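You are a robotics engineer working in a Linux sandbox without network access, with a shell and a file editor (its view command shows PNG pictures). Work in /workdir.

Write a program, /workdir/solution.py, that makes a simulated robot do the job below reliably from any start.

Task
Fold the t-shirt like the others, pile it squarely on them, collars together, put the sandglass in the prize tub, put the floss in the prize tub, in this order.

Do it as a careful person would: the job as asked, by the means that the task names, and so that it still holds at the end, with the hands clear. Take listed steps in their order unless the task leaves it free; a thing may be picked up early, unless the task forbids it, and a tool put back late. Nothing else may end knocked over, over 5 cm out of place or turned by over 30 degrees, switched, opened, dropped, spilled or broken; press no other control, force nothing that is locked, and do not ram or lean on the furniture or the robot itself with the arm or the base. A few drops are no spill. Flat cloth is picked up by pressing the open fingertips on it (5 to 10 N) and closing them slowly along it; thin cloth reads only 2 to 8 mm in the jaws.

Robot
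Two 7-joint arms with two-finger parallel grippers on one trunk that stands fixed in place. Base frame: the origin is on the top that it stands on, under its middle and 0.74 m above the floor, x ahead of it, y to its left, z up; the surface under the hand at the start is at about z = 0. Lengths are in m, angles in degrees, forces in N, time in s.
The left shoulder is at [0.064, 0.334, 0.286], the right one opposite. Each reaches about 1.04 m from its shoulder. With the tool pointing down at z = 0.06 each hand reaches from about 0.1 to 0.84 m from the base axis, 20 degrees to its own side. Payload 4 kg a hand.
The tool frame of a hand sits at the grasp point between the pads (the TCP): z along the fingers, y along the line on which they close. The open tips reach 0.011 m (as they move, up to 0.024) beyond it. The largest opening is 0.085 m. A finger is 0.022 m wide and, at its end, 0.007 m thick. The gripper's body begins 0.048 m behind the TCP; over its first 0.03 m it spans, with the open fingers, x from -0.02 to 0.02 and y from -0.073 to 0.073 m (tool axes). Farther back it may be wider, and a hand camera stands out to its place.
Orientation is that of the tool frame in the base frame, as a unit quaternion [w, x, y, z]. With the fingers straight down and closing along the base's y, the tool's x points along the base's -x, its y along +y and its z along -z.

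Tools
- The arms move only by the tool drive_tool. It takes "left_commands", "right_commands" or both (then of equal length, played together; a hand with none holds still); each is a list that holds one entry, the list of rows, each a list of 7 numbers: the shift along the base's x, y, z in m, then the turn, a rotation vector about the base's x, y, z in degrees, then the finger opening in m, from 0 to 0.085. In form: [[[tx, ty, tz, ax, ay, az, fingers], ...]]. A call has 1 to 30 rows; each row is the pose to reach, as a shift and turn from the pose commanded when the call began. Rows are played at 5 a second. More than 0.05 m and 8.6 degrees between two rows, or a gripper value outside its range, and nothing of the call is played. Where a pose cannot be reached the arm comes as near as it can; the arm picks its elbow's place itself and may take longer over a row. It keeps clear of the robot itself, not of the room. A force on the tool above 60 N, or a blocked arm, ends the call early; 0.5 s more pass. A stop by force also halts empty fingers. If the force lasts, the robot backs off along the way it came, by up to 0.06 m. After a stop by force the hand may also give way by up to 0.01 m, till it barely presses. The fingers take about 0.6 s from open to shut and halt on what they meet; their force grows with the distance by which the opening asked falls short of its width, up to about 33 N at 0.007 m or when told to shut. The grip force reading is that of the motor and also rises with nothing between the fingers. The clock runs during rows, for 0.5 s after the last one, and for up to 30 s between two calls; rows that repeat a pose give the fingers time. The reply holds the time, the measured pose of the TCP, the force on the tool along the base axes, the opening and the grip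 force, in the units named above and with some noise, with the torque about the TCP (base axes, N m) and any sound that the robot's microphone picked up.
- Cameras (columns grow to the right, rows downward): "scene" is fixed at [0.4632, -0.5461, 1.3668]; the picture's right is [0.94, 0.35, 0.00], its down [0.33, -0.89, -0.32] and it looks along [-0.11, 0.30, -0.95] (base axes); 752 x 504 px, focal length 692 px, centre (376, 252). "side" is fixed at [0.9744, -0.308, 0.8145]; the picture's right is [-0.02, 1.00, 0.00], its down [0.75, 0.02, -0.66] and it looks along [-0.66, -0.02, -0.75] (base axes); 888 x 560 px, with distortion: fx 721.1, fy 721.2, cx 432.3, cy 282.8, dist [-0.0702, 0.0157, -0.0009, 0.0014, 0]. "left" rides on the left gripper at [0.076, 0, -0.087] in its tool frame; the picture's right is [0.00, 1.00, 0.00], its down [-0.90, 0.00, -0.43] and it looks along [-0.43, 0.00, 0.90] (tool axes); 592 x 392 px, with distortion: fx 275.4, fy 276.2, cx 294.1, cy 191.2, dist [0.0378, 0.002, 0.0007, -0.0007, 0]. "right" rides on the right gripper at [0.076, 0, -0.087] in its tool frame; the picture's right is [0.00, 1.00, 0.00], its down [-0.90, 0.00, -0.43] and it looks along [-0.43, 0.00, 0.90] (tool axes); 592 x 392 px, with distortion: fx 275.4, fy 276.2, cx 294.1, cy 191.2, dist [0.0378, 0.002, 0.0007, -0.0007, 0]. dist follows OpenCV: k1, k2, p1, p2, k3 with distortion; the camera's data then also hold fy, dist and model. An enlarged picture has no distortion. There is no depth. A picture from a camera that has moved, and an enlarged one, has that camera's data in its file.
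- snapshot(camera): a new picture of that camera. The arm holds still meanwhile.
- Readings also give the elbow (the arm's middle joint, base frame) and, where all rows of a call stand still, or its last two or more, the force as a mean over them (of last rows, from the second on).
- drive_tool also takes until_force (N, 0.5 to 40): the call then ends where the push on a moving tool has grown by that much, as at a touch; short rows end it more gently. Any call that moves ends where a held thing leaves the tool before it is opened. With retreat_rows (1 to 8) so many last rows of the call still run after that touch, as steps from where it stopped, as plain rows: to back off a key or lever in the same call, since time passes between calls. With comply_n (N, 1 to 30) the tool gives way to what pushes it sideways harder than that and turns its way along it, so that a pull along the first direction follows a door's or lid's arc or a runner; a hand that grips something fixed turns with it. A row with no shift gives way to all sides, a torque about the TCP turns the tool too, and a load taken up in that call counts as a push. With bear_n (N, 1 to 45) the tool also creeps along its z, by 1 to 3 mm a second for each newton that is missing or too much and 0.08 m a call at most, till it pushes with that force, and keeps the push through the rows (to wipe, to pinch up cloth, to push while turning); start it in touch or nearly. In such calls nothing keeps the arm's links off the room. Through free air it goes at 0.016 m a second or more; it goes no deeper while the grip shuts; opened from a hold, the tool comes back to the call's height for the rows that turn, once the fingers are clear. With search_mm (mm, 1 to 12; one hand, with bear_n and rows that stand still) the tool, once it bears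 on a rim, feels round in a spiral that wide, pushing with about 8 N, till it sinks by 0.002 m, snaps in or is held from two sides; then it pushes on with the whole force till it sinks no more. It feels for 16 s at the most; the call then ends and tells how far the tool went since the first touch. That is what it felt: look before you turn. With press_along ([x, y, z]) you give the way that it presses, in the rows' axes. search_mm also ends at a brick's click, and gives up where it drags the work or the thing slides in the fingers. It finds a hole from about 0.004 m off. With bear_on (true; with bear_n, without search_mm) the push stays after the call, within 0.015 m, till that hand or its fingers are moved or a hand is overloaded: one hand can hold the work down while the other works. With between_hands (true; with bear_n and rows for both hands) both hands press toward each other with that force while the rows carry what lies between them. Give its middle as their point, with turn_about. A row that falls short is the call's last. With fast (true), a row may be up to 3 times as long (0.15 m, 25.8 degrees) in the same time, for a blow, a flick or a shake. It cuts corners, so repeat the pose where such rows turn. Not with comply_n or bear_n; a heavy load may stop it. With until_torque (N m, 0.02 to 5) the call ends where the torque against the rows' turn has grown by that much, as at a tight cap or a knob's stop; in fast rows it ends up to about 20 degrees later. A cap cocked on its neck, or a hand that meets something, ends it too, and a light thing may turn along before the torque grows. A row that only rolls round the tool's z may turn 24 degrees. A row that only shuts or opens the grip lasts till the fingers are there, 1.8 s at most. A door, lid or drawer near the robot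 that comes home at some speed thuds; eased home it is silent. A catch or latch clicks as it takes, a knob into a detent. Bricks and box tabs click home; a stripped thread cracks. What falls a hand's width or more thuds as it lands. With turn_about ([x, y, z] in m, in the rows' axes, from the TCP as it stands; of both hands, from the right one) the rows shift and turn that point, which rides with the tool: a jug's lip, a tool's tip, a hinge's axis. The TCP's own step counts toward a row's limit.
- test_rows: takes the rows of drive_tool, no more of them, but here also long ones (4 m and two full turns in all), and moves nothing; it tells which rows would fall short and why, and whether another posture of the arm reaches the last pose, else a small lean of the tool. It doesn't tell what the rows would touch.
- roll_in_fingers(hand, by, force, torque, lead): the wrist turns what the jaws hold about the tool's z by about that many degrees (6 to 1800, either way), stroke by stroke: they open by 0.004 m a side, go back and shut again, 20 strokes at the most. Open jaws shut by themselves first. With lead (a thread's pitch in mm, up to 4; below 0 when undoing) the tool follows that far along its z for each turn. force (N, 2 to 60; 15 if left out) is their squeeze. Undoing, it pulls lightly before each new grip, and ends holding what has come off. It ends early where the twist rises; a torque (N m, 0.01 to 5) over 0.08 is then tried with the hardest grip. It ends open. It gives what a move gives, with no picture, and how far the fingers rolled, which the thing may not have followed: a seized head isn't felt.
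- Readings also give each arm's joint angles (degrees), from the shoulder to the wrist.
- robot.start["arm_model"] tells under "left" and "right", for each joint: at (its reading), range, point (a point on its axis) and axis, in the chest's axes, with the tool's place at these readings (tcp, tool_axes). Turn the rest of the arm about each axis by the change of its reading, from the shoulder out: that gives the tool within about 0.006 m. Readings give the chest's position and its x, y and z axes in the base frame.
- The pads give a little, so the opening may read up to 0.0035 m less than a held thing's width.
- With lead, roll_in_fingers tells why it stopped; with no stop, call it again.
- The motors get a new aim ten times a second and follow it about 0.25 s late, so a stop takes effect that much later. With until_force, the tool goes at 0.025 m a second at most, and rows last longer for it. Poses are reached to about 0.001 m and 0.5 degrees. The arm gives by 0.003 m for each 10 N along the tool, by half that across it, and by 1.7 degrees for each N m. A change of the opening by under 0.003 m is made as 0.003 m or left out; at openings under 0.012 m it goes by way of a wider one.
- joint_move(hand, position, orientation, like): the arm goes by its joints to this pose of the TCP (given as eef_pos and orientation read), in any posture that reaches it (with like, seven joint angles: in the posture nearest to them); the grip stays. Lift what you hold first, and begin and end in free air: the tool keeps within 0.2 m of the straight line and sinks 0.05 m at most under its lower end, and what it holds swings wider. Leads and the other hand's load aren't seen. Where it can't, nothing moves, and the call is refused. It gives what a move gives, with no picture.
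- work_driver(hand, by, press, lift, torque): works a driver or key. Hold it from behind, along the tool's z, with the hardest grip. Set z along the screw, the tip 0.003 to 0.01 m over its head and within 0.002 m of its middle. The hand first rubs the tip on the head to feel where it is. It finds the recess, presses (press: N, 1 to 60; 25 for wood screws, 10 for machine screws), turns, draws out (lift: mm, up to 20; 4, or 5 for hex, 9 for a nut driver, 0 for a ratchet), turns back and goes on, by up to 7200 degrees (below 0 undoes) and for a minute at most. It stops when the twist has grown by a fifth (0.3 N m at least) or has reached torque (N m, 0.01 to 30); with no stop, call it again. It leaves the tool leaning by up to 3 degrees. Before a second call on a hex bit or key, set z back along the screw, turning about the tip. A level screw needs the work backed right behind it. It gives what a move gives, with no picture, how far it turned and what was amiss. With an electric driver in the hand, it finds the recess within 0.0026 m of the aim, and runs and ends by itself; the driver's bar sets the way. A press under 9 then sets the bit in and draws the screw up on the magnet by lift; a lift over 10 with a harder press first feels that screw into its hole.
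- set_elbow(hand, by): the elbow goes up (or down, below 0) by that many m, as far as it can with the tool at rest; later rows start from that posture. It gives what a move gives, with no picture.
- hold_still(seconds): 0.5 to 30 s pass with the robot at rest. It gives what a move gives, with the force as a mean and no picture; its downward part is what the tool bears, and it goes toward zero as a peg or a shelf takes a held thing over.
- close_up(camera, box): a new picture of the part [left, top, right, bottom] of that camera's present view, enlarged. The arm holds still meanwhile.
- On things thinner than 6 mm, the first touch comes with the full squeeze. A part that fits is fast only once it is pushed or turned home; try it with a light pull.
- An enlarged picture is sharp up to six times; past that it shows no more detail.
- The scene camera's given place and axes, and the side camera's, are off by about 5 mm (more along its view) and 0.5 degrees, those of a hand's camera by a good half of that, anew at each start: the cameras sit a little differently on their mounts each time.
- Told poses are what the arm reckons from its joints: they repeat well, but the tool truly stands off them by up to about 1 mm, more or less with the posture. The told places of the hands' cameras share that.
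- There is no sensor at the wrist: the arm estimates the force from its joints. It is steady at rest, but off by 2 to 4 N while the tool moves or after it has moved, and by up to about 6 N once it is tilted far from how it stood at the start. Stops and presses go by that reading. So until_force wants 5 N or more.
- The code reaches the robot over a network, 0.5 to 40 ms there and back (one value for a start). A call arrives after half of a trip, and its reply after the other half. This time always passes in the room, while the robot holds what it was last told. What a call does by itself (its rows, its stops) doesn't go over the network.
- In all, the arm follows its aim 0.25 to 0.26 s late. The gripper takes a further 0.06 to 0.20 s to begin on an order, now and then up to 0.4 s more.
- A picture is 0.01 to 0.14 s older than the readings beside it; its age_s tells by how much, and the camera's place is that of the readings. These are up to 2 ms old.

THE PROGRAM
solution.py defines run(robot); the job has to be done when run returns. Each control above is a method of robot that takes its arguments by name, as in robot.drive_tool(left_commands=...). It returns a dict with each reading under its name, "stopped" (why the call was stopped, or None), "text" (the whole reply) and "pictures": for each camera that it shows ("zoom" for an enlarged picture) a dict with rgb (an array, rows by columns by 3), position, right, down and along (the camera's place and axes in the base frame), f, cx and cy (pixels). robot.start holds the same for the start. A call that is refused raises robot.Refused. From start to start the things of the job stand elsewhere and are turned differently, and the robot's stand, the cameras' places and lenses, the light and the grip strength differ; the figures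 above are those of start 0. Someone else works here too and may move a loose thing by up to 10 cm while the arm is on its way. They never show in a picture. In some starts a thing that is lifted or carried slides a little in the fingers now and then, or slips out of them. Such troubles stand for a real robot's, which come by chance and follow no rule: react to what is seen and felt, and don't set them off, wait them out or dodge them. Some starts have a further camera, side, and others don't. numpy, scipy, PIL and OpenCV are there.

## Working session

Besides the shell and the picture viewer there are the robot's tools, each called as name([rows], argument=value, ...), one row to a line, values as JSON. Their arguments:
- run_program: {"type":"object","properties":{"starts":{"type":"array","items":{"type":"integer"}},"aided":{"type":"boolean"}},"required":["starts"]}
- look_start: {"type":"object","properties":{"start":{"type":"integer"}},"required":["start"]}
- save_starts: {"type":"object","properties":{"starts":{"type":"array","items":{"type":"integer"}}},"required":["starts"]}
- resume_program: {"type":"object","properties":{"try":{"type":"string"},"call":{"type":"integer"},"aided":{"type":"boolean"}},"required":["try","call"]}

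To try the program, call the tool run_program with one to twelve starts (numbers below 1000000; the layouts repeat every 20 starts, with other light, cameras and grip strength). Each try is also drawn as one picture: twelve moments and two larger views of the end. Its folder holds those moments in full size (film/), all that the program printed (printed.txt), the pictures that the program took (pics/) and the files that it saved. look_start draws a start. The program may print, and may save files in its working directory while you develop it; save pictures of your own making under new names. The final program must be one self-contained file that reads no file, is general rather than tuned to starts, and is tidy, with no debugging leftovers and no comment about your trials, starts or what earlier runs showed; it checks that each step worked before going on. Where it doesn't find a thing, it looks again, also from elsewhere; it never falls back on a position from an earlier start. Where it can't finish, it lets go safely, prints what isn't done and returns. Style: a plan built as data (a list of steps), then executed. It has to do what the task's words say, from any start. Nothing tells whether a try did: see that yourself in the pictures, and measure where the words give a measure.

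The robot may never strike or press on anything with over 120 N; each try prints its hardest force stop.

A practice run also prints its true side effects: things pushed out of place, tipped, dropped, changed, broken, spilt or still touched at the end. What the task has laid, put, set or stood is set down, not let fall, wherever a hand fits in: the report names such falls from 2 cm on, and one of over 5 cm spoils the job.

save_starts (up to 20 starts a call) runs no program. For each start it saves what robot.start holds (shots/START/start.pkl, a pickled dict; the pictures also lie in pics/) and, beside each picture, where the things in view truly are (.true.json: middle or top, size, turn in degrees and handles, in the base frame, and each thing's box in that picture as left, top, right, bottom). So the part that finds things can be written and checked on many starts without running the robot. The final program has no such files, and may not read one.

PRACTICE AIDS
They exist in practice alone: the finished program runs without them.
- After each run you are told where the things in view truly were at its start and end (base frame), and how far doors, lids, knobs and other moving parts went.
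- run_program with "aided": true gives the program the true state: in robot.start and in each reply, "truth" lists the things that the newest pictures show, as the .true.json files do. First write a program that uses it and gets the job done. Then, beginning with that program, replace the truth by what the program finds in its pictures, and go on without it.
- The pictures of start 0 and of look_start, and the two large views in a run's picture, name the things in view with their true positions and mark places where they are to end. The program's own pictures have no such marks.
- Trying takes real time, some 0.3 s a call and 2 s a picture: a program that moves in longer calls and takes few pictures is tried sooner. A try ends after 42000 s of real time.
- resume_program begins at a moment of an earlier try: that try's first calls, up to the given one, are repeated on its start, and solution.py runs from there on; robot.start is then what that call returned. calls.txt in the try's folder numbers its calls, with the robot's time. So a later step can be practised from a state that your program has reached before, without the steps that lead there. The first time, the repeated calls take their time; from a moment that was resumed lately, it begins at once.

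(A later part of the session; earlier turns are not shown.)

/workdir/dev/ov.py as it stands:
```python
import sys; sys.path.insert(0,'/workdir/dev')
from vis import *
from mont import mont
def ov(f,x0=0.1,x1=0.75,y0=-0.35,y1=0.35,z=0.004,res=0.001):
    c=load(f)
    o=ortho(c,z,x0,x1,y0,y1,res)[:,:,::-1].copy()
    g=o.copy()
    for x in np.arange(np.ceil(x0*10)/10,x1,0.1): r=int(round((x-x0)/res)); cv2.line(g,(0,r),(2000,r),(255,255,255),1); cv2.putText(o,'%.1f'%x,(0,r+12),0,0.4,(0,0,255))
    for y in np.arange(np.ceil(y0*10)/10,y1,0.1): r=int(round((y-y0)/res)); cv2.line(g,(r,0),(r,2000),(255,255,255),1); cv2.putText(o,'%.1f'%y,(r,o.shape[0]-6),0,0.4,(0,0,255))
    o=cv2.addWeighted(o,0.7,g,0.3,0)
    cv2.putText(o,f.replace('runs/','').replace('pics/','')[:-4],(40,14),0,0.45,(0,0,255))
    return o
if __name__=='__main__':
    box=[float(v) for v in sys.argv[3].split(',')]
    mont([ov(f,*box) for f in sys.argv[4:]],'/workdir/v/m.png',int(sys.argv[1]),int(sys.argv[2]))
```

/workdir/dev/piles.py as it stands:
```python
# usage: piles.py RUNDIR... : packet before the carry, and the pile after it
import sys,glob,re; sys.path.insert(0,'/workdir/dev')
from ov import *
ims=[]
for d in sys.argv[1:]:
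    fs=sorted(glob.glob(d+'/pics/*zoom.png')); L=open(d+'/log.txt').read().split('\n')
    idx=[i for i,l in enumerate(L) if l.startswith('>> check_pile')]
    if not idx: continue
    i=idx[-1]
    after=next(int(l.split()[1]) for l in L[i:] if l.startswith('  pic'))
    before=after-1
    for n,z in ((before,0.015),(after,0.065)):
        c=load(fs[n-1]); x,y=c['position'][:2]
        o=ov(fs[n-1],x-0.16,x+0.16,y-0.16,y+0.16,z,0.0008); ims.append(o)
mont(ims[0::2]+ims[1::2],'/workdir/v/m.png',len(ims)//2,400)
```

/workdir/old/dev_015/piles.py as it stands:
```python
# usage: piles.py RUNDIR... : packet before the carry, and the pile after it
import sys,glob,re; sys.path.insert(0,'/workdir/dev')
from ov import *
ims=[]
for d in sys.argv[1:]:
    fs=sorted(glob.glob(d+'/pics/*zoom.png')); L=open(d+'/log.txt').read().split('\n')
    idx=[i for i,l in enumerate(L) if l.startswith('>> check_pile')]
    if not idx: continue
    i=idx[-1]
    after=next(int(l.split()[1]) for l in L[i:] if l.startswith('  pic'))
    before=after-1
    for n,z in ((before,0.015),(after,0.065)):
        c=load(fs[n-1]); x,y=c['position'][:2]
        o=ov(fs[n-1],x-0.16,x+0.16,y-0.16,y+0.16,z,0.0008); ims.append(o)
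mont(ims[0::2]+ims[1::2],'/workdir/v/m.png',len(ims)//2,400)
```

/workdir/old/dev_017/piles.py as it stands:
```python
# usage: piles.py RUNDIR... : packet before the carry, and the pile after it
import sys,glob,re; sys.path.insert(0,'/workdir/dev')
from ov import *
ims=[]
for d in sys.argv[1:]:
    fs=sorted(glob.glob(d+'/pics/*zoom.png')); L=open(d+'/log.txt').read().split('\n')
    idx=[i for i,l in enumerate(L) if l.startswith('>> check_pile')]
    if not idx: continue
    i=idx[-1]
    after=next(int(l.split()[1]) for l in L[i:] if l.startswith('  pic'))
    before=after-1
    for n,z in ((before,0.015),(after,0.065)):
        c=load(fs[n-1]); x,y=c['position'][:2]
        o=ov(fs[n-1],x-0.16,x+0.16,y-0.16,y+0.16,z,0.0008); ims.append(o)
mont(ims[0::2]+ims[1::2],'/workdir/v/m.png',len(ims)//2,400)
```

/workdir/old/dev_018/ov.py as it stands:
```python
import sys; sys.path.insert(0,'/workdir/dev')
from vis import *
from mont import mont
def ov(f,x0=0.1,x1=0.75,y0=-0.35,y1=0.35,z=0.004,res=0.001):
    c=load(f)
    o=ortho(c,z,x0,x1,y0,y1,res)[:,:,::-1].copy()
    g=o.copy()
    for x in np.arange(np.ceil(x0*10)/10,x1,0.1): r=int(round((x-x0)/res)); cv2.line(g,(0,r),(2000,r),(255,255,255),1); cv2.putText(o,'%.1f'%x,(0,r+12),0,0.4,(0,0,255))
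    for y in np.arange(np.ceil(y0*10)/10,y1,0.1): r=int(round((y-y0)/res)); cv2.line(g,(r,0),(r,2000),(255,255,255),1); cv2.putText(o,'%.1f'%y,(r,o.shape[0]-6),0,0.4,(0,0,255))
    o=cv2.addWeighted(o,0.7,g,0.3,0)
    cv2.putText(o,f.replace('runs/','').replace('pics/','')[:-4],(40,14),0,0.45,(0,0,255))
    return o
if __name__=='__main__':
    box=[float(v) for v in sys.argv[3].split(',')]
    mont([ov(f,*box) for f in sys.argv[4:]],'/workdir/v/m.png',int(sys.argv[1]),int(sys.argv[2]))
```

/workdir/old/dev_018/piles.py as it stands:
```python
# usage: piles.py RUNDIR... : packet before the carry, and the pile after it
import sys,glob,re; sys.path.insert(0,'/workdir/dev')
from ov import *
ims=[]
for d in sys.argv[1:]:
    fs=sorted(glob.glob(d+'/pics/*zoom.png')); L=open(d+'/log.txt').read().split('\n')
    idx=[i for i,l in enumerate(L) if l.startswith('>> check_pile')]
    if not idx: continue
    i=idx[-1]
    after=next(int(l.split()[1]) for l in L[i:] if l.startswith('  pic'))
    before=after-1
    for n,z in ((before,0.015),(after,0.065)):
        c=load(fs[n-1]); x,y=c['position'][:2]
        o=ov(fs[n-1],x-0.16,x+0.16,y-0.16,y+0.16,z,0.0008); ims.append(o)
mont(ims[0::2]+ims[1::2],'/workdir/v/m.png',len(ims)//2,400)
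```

View /workdir/v/m.png

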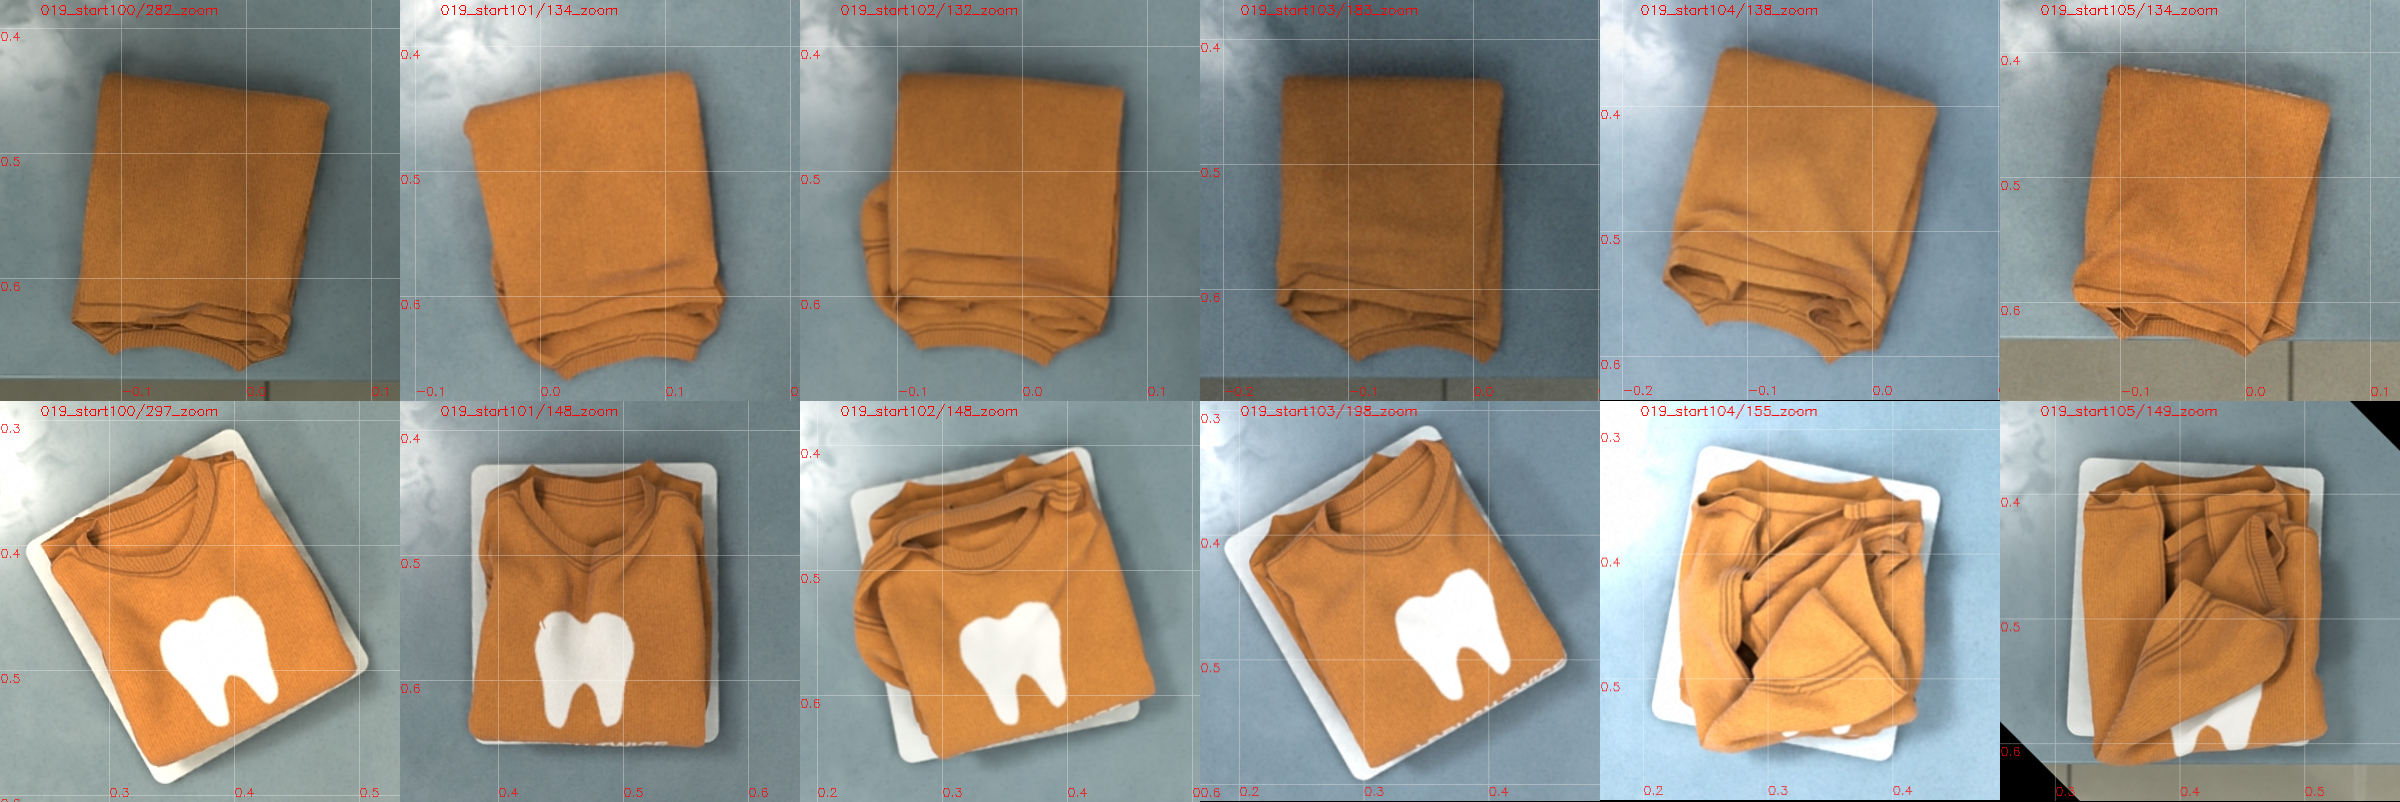

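```bash
cd /workdir && python3 dev/piles.py runs/019_start10[67] runs/019_start11*; for d in runs/019_start*; do echo == $d $(grep config $d/log.txt); awk '/>> fold_half|>> pile_up/{w=$2; f=1} f&&/<match/{print w, $0; f=0}' $d/log.txt | tr '\n' ' '; echo; awk '/>> pile_up/{f=1} f&&/>> pinch|<pinch|held/{print}' $d/log.txt | sed 's/real [0-9]* //; s/, \[[-0-9, ]*\])/)/g' | cut -c1-220; done
```

```text
== runs/019_start100 config 0.9 0.04 0.0 25 0.02 0.1
fold_half   <match (([0.221, 0.006], -7.73), 1.0, 0.0) pile_up   <match (([0.445, -0.024], -8.124), 0.998, 0.0) 
>> pinch [{'left': ([0.623, 0.016], 261.876), 'right': ([0.604, -0.113], 81.876)}]
  <pinch None clk 372.5 None ('l', [0.6276, 0.0144, 0.0325], [2.6, 0.6, 8.1], 0.0036) ('r', [0.6089, -0.1121, 0.0307], [1.4, 0.0, 9.3], 0.0069) 
  held [0.0036, 0.0063]
== runs/019_start101 config 1.0 0.04 0.0 10 0.035 0.015
fold_half   <match (([0.205, 0.01], 6.646), 0.997, 0.0) pile_up   <match (([0.433, 0.031], 9.181), 0.991, 0.001) 
>> pinch [{'left': ([0.58, 0.12], 279.181), 'right': ([0.601, -0.008], 99.181)}]
  <pinch None clk 186.0 None ('l', [0.5835, 0.1193, 0.0319], [-2.0, -0.8, 10.5], 0.009) ('r', [0.6049, -0.0051, 0.0299], [-0.2, -1.1, 9.4], 0.0059) 
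  held [0.0086, 0.0055]
== runs/019_start102 config 1.1 0.04 0.0 25 0.02 0.1
fold_half   <match (([0.204, 0.01], -4.537), 1.0, 0.0) pile_up   <match (([0.425, -0.008], -3.536), 0.992, 0.015) 
>> pinch [{'left': ([0.595, 0.046], 266.464), 'right': ([0.587, -0.083], 86.464)}]
  <pinch None clk 187.0 None ('l', [0.5989, 0.0448, 0.0302], [1.8, -0.8, 7.9], 0.0072) ('r', [0.5909, -0.0823, 0.0299], [3.9, 1.7, 6.2], 0.0072) 
  held [0.0072, 0.0069]
== runs/019_start103 config 0.9 0.048 0.0 10 0.035 0.015
fold_half   <match (([0.212, -0.013], -8.266), 0.987, 0.001) pile_up   <match (([0.43, -0.064], -1.218), 0.989, 0.0) 
>> pinch [{'left': ([0.598, -0.002], 268.782), 'right': ([0.595, -0.132], 88.782)}]
  <pinch None clk 265.6 None ('l', [0.6004, -0.0042, 0.0288], [1.6, -1.6, 9.8], 0.0076) ('r', [0.6003, -0.1315, 0.0309], [0.2, -1.4, 6.6], 0.0068) 
  held [0.0064, 0.006]
== runs/019_start104 config 1.0 0.048 0.0 25 0.02 0.1
fold_half   <match (([0.169, 0.033], -16.194), 0.999, 0.0) pile_up   <match (([0.371, -0.031], -14.43), 0.995, 0.0) 
>> pinch [{'left': ([0.553, -0.011], 255.57), 'right': ([0.52, -0.137], 75.57)}]
  <pinch None clk 184.6 None ('l', [0.5565, -0.0137, 0.0319], [3.7, -1.1, 8.1], 0.0084) ('r', [0.5253, -0.1369, 0.0325], [0.9, -1.3, 8.3], 0.004) 
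  held [0.008, 0.0032]
== runs/019_start105 config 1.1 0.048 0.0 10 0.035 0.015
fold_half   <match (([0.201, 0.01], -8.264), 0.988, 0.0) pile_up   <match (([0.42, -0.02], -8.964), 0.986, 0.0) 
>> pinch [{'left': ([0.602, 0.018], 261.036), 'right': ([0.581, -0.111], 81.036)}]
  <pinch None clk 185.4 None ('l', [0.6045, 0.0166, 0.0305], [-0.7, -1.4, 9.1], 0.0051) ('r', [0.5855, -0.1108, 0.0315], [0.2, -1.3, 7.4], 0.0061) 
  held [0.0051, 0.0035]
== runs/019_start106 config 0.9 0.04 0.0 25 0.02 0.1
fold_half   <match (([0.184, -0.021], -2.589), 0.993, 0.0) pile_up   <match (([0.418, -0.027], -2.504), 0.99, 0.01) 
>> pinch [{'left': ([0.584, 0.03], 267.496), 'right': ([0.579, -0.099], 87.496)}]
  <pinch None clk 205.3 None ('l', [0.5885, 0.0299, 0.0318], [1.7, -2.2, 9.3], 0.0081) ('r', [0.5839, -0.0982, 0.0321], [4.2, 1.4, 8.9], 0.0072) 
  held [0.0075, 0.0067]
== runs/019_start107 config 1.0 0.04 0.0 10 0.035 0.015
fold_half   <match (([0.197, -0.019], 11.479), 1.0, 0.0) pile_up   <match (([0.43, 0.04], 7.519), 0.988, 0.0) 
>> pinch [{'left': ([0.598, 0.128], 277.519), 'right': ([0.615, -0.001], 97.519)}]
  <pinch None clk 186.4 None ('l', [0.6028, 0.1288, 0.0314], [1.6, -2.0, 5.8], 0.0053) ('r', [0.6199, 0.0008, 0.0327], [2.6, 0.3, 7.1], 0.0033) 
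  held [0.0023, 0.0033]
== runs/019_start110 config 1.1 0.04 0.0 25 0.02 0.1
fold_half   <match (([0.185, 0.011], -9.418), 1.0, 0.0) pile_up   <match (([0.398, -0.027], -9.028), 0.998, 0.0) 
>> pinch [{'left': ([0.576, 0.011], 260.972), 'right': ([0.556, -0.118], 80.972)}]
  <pinch None clk 224.4 None ('l', [0.5815, 0.009, 0.0306], [1.9, -0.4, 10.4], 0.0084) ('r', [0.5611, -0.1169, 0.0325], [1.0, -1.0, 10.9], 0.0087) 
  held [0.0087, 0.0073]
== runs/019_start113 config 0.9 0.048 0.0 10 0.035 0.015
fold_half   <match (([0.182, 0.001], -3.936), 0.997, 0.0) pile_up   <match (([0.4, -0.019], -1.633), 0.995, 0.0) 
>> pinch [{'left': ([0.567, 0.041], 268.367), 'right': ([0.563, -0.089], 88.367)}]
  <pinch None clk 205.0 None ('l', [0.5691, 0.0405, 0.031], [-1.8, 0.2, 14.1], 0.0092) ('r', [0.5677, -0.0884, 0.0307], [1.4, -1.5, 8.0], 0.0073) 
  held [0.0076, 0.0065]
== runs/019_start117 config 1.0 0.048 0.0 25 0.02 0.1
fold_half   <match (([0.139, 0.002], 14.826), 0.993, 0.002) pile_up   <match (([0.351, 0.056], 15.051), 0.989, 0.001) 
>> pinch [{'left': ([0.503, 0.164], 285.051), 'right': ([0.536, 0.038], 105.051)}]
  <pinch None clk 194.2 None ('l', [0.5068, 0.1645, 0.0312], [3.1, -0.3, 5.5], 0.0044) ('r', [0.5406, 0.0393, 0.0296], [1.9, 1.1, 6.7], 0.0068) 
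  held [0.004, 0.004]
== runs/019_start119 config 1.1 0.048 0.0 10 0.035 0.015
fold_half   <match (([0.171, -0.004], 14.4), 1.0, 0.0) pile_up   <match (([0.385, 0.044], 18.055), 0.995, 0.0) 
>> pinch [{'left': ([0.531, 0.16], 288.055), 'right': ([0.571, 0.036], 108.055)}]
  <pinch None clk 165.0 None ('l', [0.5369, 0.1605, 0.0304], [1.3, -0.3, 6.1], 0.0065) ('r', [0.5759, 0.0383, 0.0309], [2.3, 0.2, 6.7], 0.0073) 
  held [0.0039, 0.0039]
```

View /workdir/v/m.png

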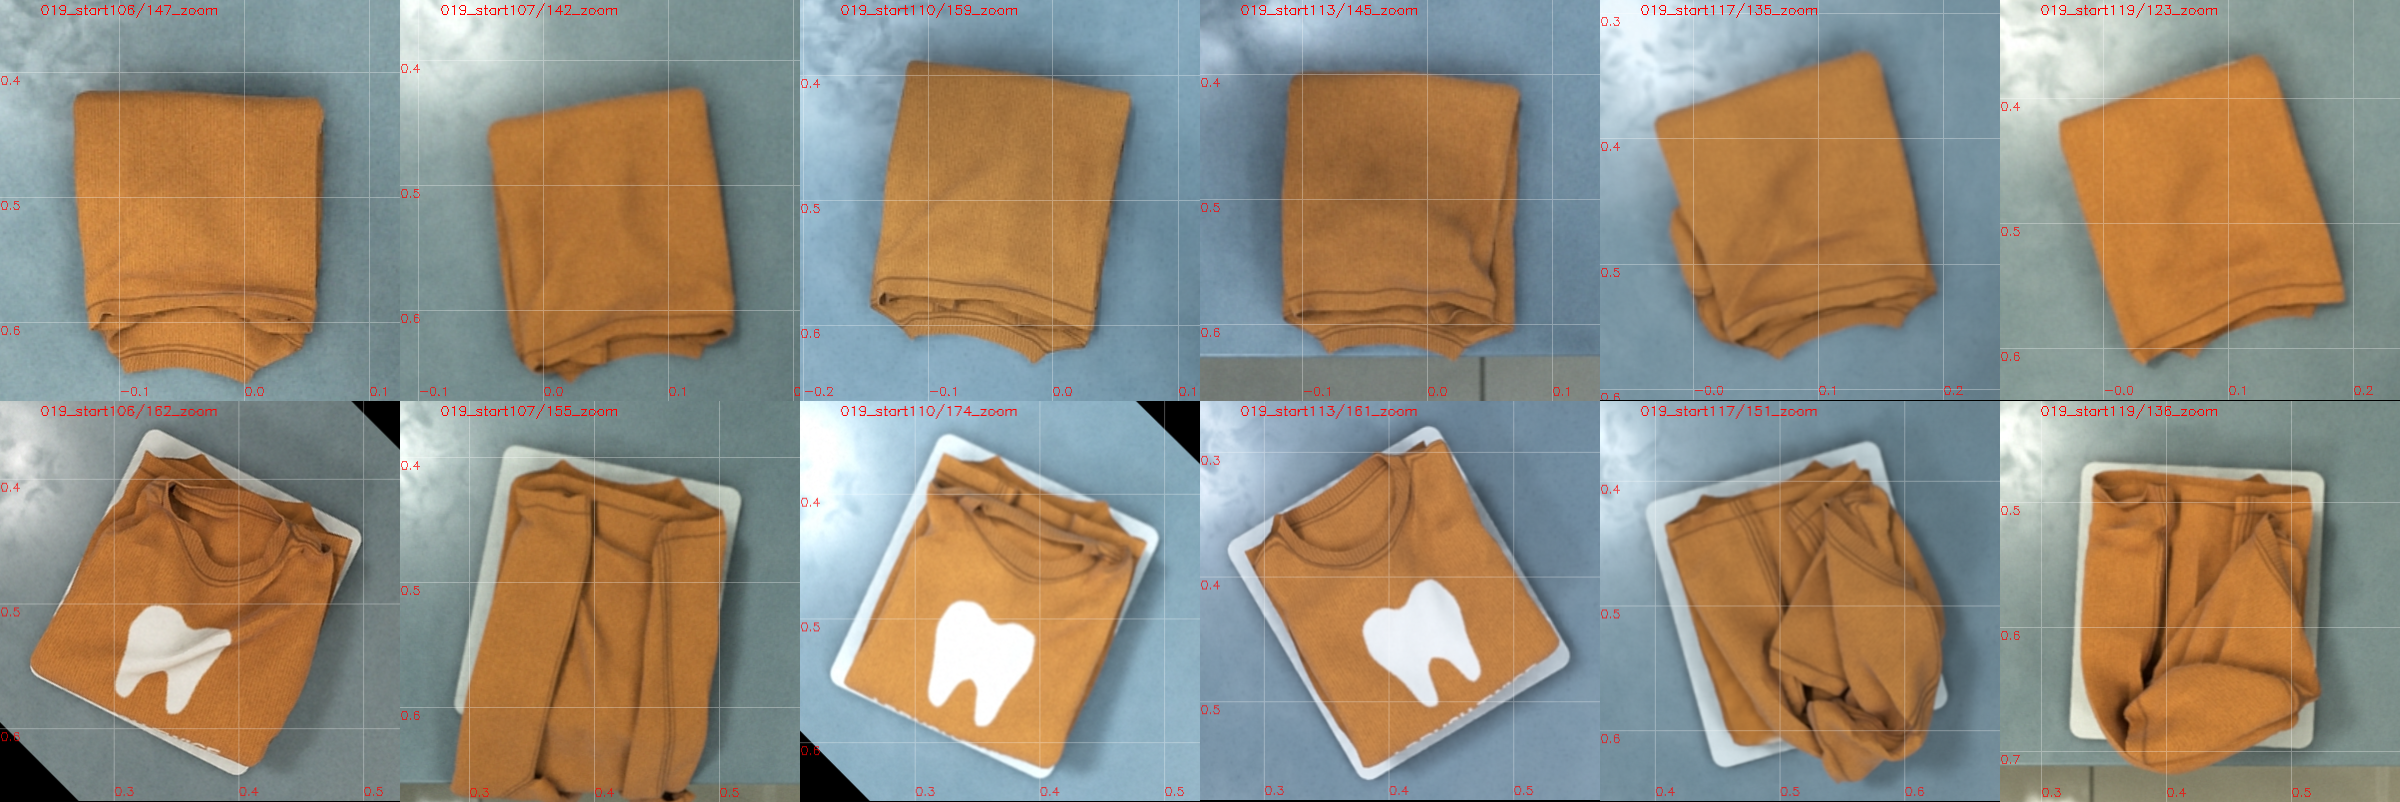

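```bash
cd /workdir && ls && ls dev runs | head -100 && wc -l dev/*.py
```

```text
dev
old
pics
runs
shots
solution.py
start0
states
v
dev:
base.py
brief.py
cls.py
col.py
dbg.py
e1.py
e2.py
e3.py
e4.py
e5.py
e6.py
e7.py
e8.py
e9.py
ecommon.py
exp.py
full.sh
job.py
kin.py
mk.sh
mock.py
mont.py
multi.py
only_prizes.py
ov.py
piles.py
pk.py
plan.py
probe.py
see.py
shirt.py
states.py
t1.py
trace.py
vis.py

runs:
002_start9
003_start9
004_start9
005_start0
005_start1
005_start3
005_start7
006_start0
006_start1
006_start2
006_start3
006_start5
006_start6
006_start7
006_start8
007_start20
007_start21
007_start22
007_start23
007_start25
007_start27
007_start30
007_start32
007_start33
007_start34
007_start37
007_start39
008_start8
009_start8
010_start8
011_start8
012_start8
013_start8
014_start44
014_start46
014_start51
014_start55
014_start56
014_start58
015_start60
015_start61
015_start62
015_start63
015_start64
015_start65
015_start66
015_start68
016_start60
017_start67
017_start69
017_start70
017_start71
017_start72
017_start73
017_start74
017_start75
017_start76
017_start77
017_start78
017_start79
018_start80
018_start81
   328 dev/base.py
    22 dev/brief.py
    21 dev/cls.py
    22 dev/col.py
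    14 dev/dbg.py
    17 dev/e1.py
    17 dev/e2.py
    22 dev/e3.py
    53 dev/e4.py
    18 dev/e5.py
    33 dev/e6.py
    24 dev/e7.py
    43 dev/e8.py
    35 dev/e9.py
    16 dev/ecommon.py
    11 dev/exp.py
   607 dev/job.py
    48 dev/kin.py
   113 dev/mock.py
    13 dev/mont.py
    14 dev/multi.py
     1 dev/only_prizes.py
    15 dev/ov.py
    15 dev/piles.py
    13 dev/pk.py
    41 dev/plan.py
    20 dev/probe.py
   129 dev/see.py
   224 dev/shirt.py
    28 dev/states.py
    22 dev/t1.py
    78 dev/trace.py
    19 dev/vis.py
  2096 total
```

```bash
cd /workdir && cat dev/base.py
```

```text
"""Spreads and folds a crumpled t-shirt, piles it, and puts the sandglass and the floss in the prize tub."""
import contextlib
import itertools
import math
from dataclasses import dataclass, replace

import cv2
import numpy as np
from scipy import ndimage, optimize
from scipy.spatial.transform import Rotation

HANDS = ("left", "right")
SIDE = {"left": 1, "right": -1}
OTHER = {"left": "right", "right": "left"}
SHOULDER = {"left": np.array([0.06, 0.33, 0.286]), "right": np.array([0.06, -0.33, 0.286])}
UPPER_ARM, FOREARM, WRIST_TO_TCP = 0.421, 0.314, 0.31
CAMERA_ON_TOOL = np.array([0.076, 0.0, -0.087])
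OPEN = 0.085
GIVE = 0.0006           # how far a pressing hand stands off its aim, for each newton
TIP = 0.024             # how far the shut fingertips stand beyond the TCP
UP = np.array([0.0, 0.0, 1.0])


class Trouble(Exception):
    """A step did not go as planned and may be tried again."""


class Spoiled(Trouble):
    """The shirt has to be spread anew."""


# ---------------------------------------------------------------- geometry

def norm(v):
    return np.linalg.norm(v, axis=-1)


def unit(v):
    v = np.asarray(v, float)
    return v / np.maximum(norm(v), 1e-9)[..., None]


def heading(v):
    return math.degrees(math.atan2(v[1], v[0]))


def toward(angle):
    return np.stack([np.cos(np.radians(angle)), np.sin(np.radians(angle))], -1)


def leftward(v):
    return np.stack([-v[..., 1], v[..., 0]], -1)


def wrap(angle, period=360.0):
    return (angle + period / 2) % period - period / 2


def at(xy, z):
    xy = np.asarray(xy, float)
    return np.concatenate([xy[..., :2], np.broadcast_to(z, xy.shape[:-1])[..., None]], -1)


def outline_points(corners, spacing):
    corners = np.asarray(corners, float)
    return np.vstack([np.linspace(p, q, max(1, round(norm(q - p) / spacing)), endpoint=False)
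                      for p, q in zip(corners, np.roll(corners, -1, 0))])


def inner_points(corners, spacing):
    corners = np.float32(corners)
    grid = itertools.product(*(np.arange(low, high, spacing) for low, high in zip(corners.min(0), corners.max(0))))
    return np.array([p for p in grid if cv2.pointPolygonTest(corners, (float(p[0]), float(p[1])), False) > 0])


def rectangle(x0, x1, y0, y1):
    return np.array([(x0, y0), (x1, y0), (x1, y1), (x0, y1)])


def mirrored(half):
    half = np.asarray(half, float)
    return np.vstack([half, half[::-1] * (1, -1)])


@dataclass
class Frame:
    """A place and a heading on the table."""
    origin: np.ndarray
    angle: float

    def world(self, local):
        u, local = toward(self.angle), np.asarray(local, float)
        return self.origin + local[..., :1] * u + local[..., 1:2] * leftward(u)

    def local(self, world):
        u, d = toward(self.angle), np.asarray(world, float)[..., :2] - self.origin
        return np.stack([d @ u, d @ leftward(u)], -1)

    def ahead(self, distance):
        return Frame(self.world((distance, 0.0)), self.angle)


TABLE = Frame(np.zeros(2), 0.0)


# ---------------------------------------------------------------- reach
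# A pose is [x, y, z, yaw, lean_x, lean_y, opening]: fingers down, turned by yaw (never wrapped, so that it
# follows the wrist's roll), then the tips swung toward the lean vector by its length in degrees.

def aim(pos=None, yaw=None, lean=None, grip=None):
    """A pose in which whatever is left out stays as it is."""
    pose = np.full(7, np.nan)
    for part, value in ((slice(0, 3), pos), (3, yaw), (slice(4, 6), lean), (6, grip)):
        if value is not None:
            pose[part] = value
    return pose


def swing(lean):
    return Rotation.from_rotvec([lean[1], -lean[0], 0.0], degrees=True)


def tool_rotation(pose):
    return swing(pose[4:6]) * Rotation.from_euler("yz", [180, pose[3]], degrees=True)


def outward(hand, pos):
    return heading(np.asarray(pos[:2]) - SHOULDER[hand][:2])


def skeleton(hand, tcp, lean):
    """Elbow, wrist and tool direction of an arm with its elbow up."""
    tilt = np.radians(norm(lean))
    tool = at(unit(lean) * np.sin(tilt)[..., None], -np.cos(tilt))
    wrist = tcp - WRIST_TO_TCP * tool
    span = np.clip(norm(wrist - SHOULDER[hand]), 0.15, UPPER_ARM + FOREARM - 1e-3)[..., None]
    along = unit(wrist - SHOULDER[hand])
    foot = (UPPER_ARM ** 2 - FOREARM ** 2 + span ** 2) / (2 * span)
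    rise = unit(UP - along * along[..., 2:]) * np.sqrt(np.maximum(UPPER_ARM ** 2 - foot ** 2, 0))
    return SHOULDER[hand] + along * foot + rise, wrist, tool


def strain(hand, tcp, lean=(0.0, 0.0)):
    """By about how many metres a pose lies outside the arm's easy reach."""
    elbow, wrist, tool = skeleton(hand, np.asarray(tcp, float), np.asarray(lean, float))
    span = norm(wrist - SHOULDER[hand])
    bend = np.degrees(np.arccos(np.clip((unit(wrist - elbow) * tool).sum(-1), -1, 1)))
    elbow_out = ((elbow - SHOULDER[hand])[..., :2] * unit((wrist - SHOULDER[hand])[..., :2])).sum(-1)
    return (np.maximum(0.25 - span, 0) + np.maximum(span - 0.70, 0) + 0.003 * np.maximum(bend - 108, 0)
            + 0.7 * np.maximum(0.04 - elbow_out, 0))


def least_lean(hand, tcp, direction=None, wish=(0.0, 0.0), most=70):
    """The lean nearest to the wish, varied along one direction, that brings a place into easy reach."""
    direction = outward(hand, tcp) if direction is None else direction
    change = np.arange(-most, most + 1.0)
    leans = np.asarray(wish) + change[:, None] * toward(direction)
    return leans[np.argmin(strain(hand, tcp, leans) + 2e-4 * np.abs(change))]


def within_wrist(hand, pos, yaw):
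    return float(np.clip(yaw, outward(hand, pos) + 15, outward(hand, pos) + 345))


def easy(hand, tcp, yaw, grip=None, lean=0.0):
    """A pose at this place, as near to the yaw and the outward lean as the arm easily allows."""
    wish = lean * toward(outward(hand, tcp))
    return aim(tcp, within_wrist(hand, tcp, yaw), least_lean(hand, tcp, wish=wish), grip)


def on_tips(pose):
    """The pose shifted so that the fingertips come under the place where the TCP was."""
    return pose - np.r_[TIP * np.sin(np.radians(pose[4:6])), np.zeros(5)]


def arm_gap(left_tcp, right_tcp):
    """The least distance between the middle lines of the two arms, with the fingers down."""
    chains = []
    for hand, tcp in zip(HANDS, (left_tcp, right_tcp)):
        elbow, wrist, _ = skeleton(hand, tcp, np.zeros(2))
        joints = [SHOULDER[hand] + 0 * tcp, elbow, wrist, tcp]
        chains.append(np.stack([p + (q - p) * k for p, q in zip(joints, joints[1:]) for k in (0, 0.33, 0.67)], -2))
    return norm(chains[0][..., :, None, :] - chains[1][..., None, :, :]).min((-1, -2))


def effort(frame, stations):
    """How awkward some (weight, height, {hand: point in the frame}) stations are for the arms."""
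    total = 0.0
    for weight, z, points in stations:
        tcp = {hand: at(frame.world(point), z) for hand, point in points.items()}
        for hand, place in tcp.items():
            out = unit((place - SHOULDER[hand])[..., :2])
            leans = (-10, 10, 30) if z > 0.2 else (0,)
            total = total + weight * np.min([strain(hand, place, lean * out) for lean in leans], 0)
        if len(tcp) == 2:
            wanted = np.minimum(0.17, norm(tcp["left"] - tcp["right"]) - 0.005)
            total = total + np.maximum(wanted - arm_gap(tcp["left"], tcp["right"]), 0)
    return total


def best_yaw(hand, yaw, stations, period=180.0):
    """The equivalent yaw that keeps the wrist farthest from its stop at all (place, added turn) stations."""
    options = yaw % period + period * np.arange(-2, 2 + 720 // period)
    off = [np.abs(options + turn - outward(hand, pos) - 180) for pos, turn in stations]
    return float(options[np.argmin(np.max(off, 0))])


# ---------------------------------------------------------------- motion

class Arms:
    """Plays absolute poses through drive_tool and keeps track of what was commanded."""

    def __init__(self, robot):
        self.robot, self.last, self.pose = robot, robot.start, {}
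        self.laden = dict.fromkeys(HANDS, False)
        for hand in HANDS:
            opening = self.opening(hand)
            self.pose[hand] = aim(grip=min(OPEN, opening) if opening > 0.015 else 0.0)
            self.sync(hand, anew=True)

    def opening(self, hand):
        return self.last[hand + "_opening"]

    def position(self, hand):
        return np.array(self.last[hand + "_eef_pos"], float)

    def sync(self, hand, anew=False):
        w, x, y, z = self.last[hand + "_orientation"]
        rotation, pose = Rotation.from_quat([x, y, z, w]), self.pose[hand]
        tool = rotation.apply(UP)
        pose[:3] = self.position(hand)
        pose[4:6] = unit(tool[:2]) * math.degrees(math.acos(np.clip(-tool[2], -1, 1)))
        if anew:
            pose[3] = outward(hand, pose) + 180 - SIDE[hand] * self.last[hand + "_joint angles"][6]
        pose[3] += wrap(heading((swing(pose[4:6]).inv() * rotation).apply([-1, 0, 0])) - pose[3])

    def rows(self, hand, track):
        start = self.pose[hand]
        back = tool_rotation(start).inv()
        return [[np.r_[p[:3] - start[:3], (tool_rotation(p) * back).as_rotvec(degrees=True), p[6]].tolist()
                 for p in track]]

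    def tracks(self, legs, fast):
        now = {h: self.pose[h].copy() for h in HANDS if any(h in leg for leg in legs)}
        tracks = {h: [] for h in now}
        longest, widest = (0.12, 20.0) if fast else (0.045, 7.0)
        for leg in legs:
            goal = {h: np.where(np.isnan(leg.get(h, aim())), now[h], leg.get(h, aim())) for h in now}
            count = max(leg.get("rows", 1), *(
                math.ceil(max(norm((goal[h] - now[h])[:3]) / min(longest, leg.get("step", longest)),
                              norm((goal[h] - now[h])[3:6]) / widest)) for h in now))
            for h in now:
                track = np.linspace(now[h], goal[h], count + 1)[1:]
                track[:, 6] = goal[h][6]
                tracks[h].extend(track)
            now = goal
        return tracks

    def commands(self, tracks):
        return {hand + "_commands": self.rows(hand, track) for hand, track in tracks.items()}

    def move(self, *legs, fast=False, **options):
        """Plays legs of the form {hand: pose, "rows": least rows, "step": longest row}; tells if it got there."""
        tracks = self.tracks(legs, fast)
        if fast:
            options["fast"] = True
        for first in range(0, len(next(iter(tracks.values()))), 30):
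            part = {hand: track[first:first + 30] for hand, track in tracks.items()}
            self.last = self.robot.drive_tool(**self.commands(part), **options)
            short = any(norm(self.position(hand) - track[-1][:3]) > 0.012 for hand, track in part.items())
            for hand, track in part.items():
                self.pose[hand] = track[-1].copy()
                if short or self.last["stopped"] or "bear_n" in options:
                    self.sync(hand)
                    self.pose[hand][2] -= GIVE * options.get("bear_n", 0)
            if short or self.last["stopped"]:
                return False
        return True

    def verdict(self, *legs):
        """What the robot says of a path, without moving."""
        tracks = self.tracks(legs, fast=True)
        count = len(next(iter(tracks.values())))
        picks = np.linspace(0, count - 1, min(count, 30)).round().astype(int)
        try:
            return self.robot.test_rows(**self.commands({hand: np.array(t)[picks] for hand, t in tracks.items()}))["text"]
        except self.robot.Refused:
            return "it would fall short"

    def reaches(self, *legs):
        return "fall short" not in self.verdict(*legs)

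    def go_straight(self, goals):
        """Takes the hands straight to their poses unless the robot would meet itself on the way."""
        return "would meet" not in self.verdict(goals) and self.move(goals, {hand: aim() for hand in goals}, fast=True)

    def repose(self, hand, pose):
        """Takes an empty hand to a pose by its joints, into the plain elbow-up posture."""
        x, y, z, w = tool_rotation(pose).as_quat()
        out = outward(hand, pose)
        like = [-SIDE[hand] * out, 20, 0, 80, 0, 80, SIDE[hand] * (180 + out - pose[3])]
        try:
            self.last = self.robot.joint_move(hand=hand, position=pose[:3].tolist(), orientation=[w, x, y, z], like=like)
        except self.robot.Refused:
            return
        self.sync(hand, anew=True)

    def raise_elbow(self, hand):
        pose = self.pose[hand]
        droop = skeleton(hand, pose[:3], pose[4:6])[0][2] - self.last[hand + "_elbow"][2]
        if droop > 0.015:
            with contextlib.suppress(self.robot.Refused):
                self.last = self.robot.set_elbow(hand=hand, by=float(droop))

    def travel(self, goals):
        """Takes the hands through free air to full poses, mending an awkward posture on the way."""
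        arrived = self.go_straight(goals)
        for hand, pose in goals.items():
            self.raise_elbow(hand)
            joints = self.last[hand + "_joint angles"]
            if abs(joints[2]) > 70 or joints[1] < -15 or norm(self.position(hand) - pose[:3]) > 0.012:
                self.repose(hand, pose)
                arrived = False
        arrived = arrived or self.go_straight(goals)
        for hand in goals:
            self.pose[hand][:3] = self.position(hand)
        return arrived
```

```bash
cd /workdir && cat dev/see.py
```

```text
# ---------------------------------------------------------------- top views
# A top view is the table seen from straight above: rows run along x, columns along y.

RES = 0.001
MAP_CORNER, MAP_SHAPE = np.array([0.0, -0.75]), (850, 1500)
CLEAR_BOX = [106, 0, 482, 234]      # the part of a hand camera's picture that open fingers leave free
NEAR_BOX = [106, 40, 482, 340]      # the part that shows what lies under the fingers


def to_cell(xy):
    return (np.asarray(xy)[..., :2] - MAP_CORNER) / RES


def to_table(cell):
    return np.asarray(cell) * RES + MAP_CORNER


def sample(image, xy, order=0):
    return ndimage.map_coordinates(image, np.moveaxis(to_cell(xy), -1, 0), order=order, mode="nearest")


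def painted(polygon):
    mask = np.zeros(MAP_SHAPE, np.uint8)
    cv2.fillPoly(mask, [np.round(to_cell(polygon)[:, ::-1]).astype(np.int32)], 1)
    return mask > 0


def distance_to(mask):
    return cv2.distanceTransform((~mask).astype(np.uint8), cv2.DIST_L2, 5) * RES


def points_of(mask):
    return to_table(np.argwhere(mask))


def area_of(mask):
    return np.count_nonzero(mask) * RES ** 2


def contour_of(mask):
    contours = cv2.findContours(mask.astype(np.uint8), cv2.RETR_EXTERNAL, cv2.CHAIN_APPROX_NONE)[0]
    return to_table(max(contours, key=cv2.contourArea)[:, 0, ::-1])


def blobs(mask, least_area):
    """The connected parts of a mask, largest first."""
    count, labels, stats, _ = cv2.connectedComponentsWithStats(mask.astype(np.uint8))
    order = sorted(range(1, count), key=lambda k: -stats[k, cv2.CC_STAT_AREA])
    return [labels == k for k in order if stats[k, cv2.CC_STAT_AREA] * RES ** 2 >= least_area]


def enclosing_box(points):
    """The least rectangle round some points: its frame, x along the long side, and its two sides."""
    (x, y), (a, b), angle = cv2.minAreaRect(np.asarray(points, np.float32) * 1000)
    return Frame(np.array([x, y]) / 1000, angle if a >= b else angle + 90), max(a, b) / 1000, min(a, b) / 1000


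def top_view(pictures, z=0.0):
    """Maps enlarged pictures onto the level z; gives colours and where they are known. Earlier pictures win."""
    rgb, seen = np.zeros(MAP_SHAPE + (3,), np.uint8), np.zeros(MAP_SHAPE, bool)
    for p in pictures:
        lens = np.array([[p["f"], 0, p["cx"]], [0, p["f"], p["cy"]], [0, 0, 1]])
        plane = np.column_stack([[0, RES, 0], [RES, 0, 0], at(MAP_CORNER, z) - p["position"]])
        warp = lens @ np.array([p["right"], p["down"], p["along"]]) @ plane
        layer, inside = (cv2.warpPerspective(image, warp, MAP_SHAPE[::-1], flags=cv2.INTER_LINEAR | cv2.WARP_INVERSE_MAP)
                         for image in (p["rgb"], np.full(p["rgb"].shape[:2], 255, np.uint8)))
        new = (inside == 255) & ~seen
        rgb[new], seen = layer[new], seen | new
    return rgb, seen


def filled(mask):
    return painted(contour_of(mask))


def grown(mask, margin):
    return distance_to(mask) <= margin


def hues(rgb):
    """The logarithms of red over green and of blue over green."""
    r, g, b = cv2.split(np.log(cv2.GaussianBlur(rgb, (0, 0), 1.0).astype(np.float32) + 4))
    return r - g, b - g


def table_colour(rgb):
    """The colour of the commonest hue in a picture."""
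    red, blue_ = hues(rgb)
    counts, reds, blues = np.histogram2d(red.ravel(), blue_.ravel(), 40, [[-0.6, 0.2], [-0.3, 0.5]])
    i, j = np.unravel_index(np.argmax(ndimage.gaussian_filter(counts, 1.0)), counts.shape)
    return np.median(rgb[np.hypot(red - reds[i] - 0.01, blue_ - blues[j] - 0.01) < 0.07], 0)


# These tests take pictures that are balanced so that the table looks grey.

def orange(rgb):
    red, blue_ = hues(rgb)
    return (red > 0.26) & (red - blue_ > 0.6)


def green(rgb):
    red, blue_ = hues(rgb)
    return (red < -0.1) & (blue_ < -0.14)


def purple(rgb):
    red, blue_ = hues(rgb)
    return (red > 0.2) & (blue_ > 0.22)


def blue(rgb):
    red, blue_ = hues(rgb)
    return (red < -0.17) & (blue_ > 0.2)


def far_edge(rgb, seen):
    """Where the grey of the table ends, along x."""
    middle = seen & painted(rectangle(0.4, 0.85, -0.4, 0.4))
    red, blue_ = hues(rgb)
    grey = middle & (np.abs(red - blue_) < 0.13)
    rows = np.flatnonzero(grey.sum(1) > 0.45 * np.maximum(middle.sum(1), 100))
    return rows.max() * RES + MAP_CORNER[0] if len(rows) else 0.6


def print_on(mask, cloth):
    """The white print: the largest hole in a patch of cloth."""
    holes = blobs(mask & ~cloth, 0.0008)
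    return holes[0] if holes else np.zeros(MAP_SHAPE, bool)
```

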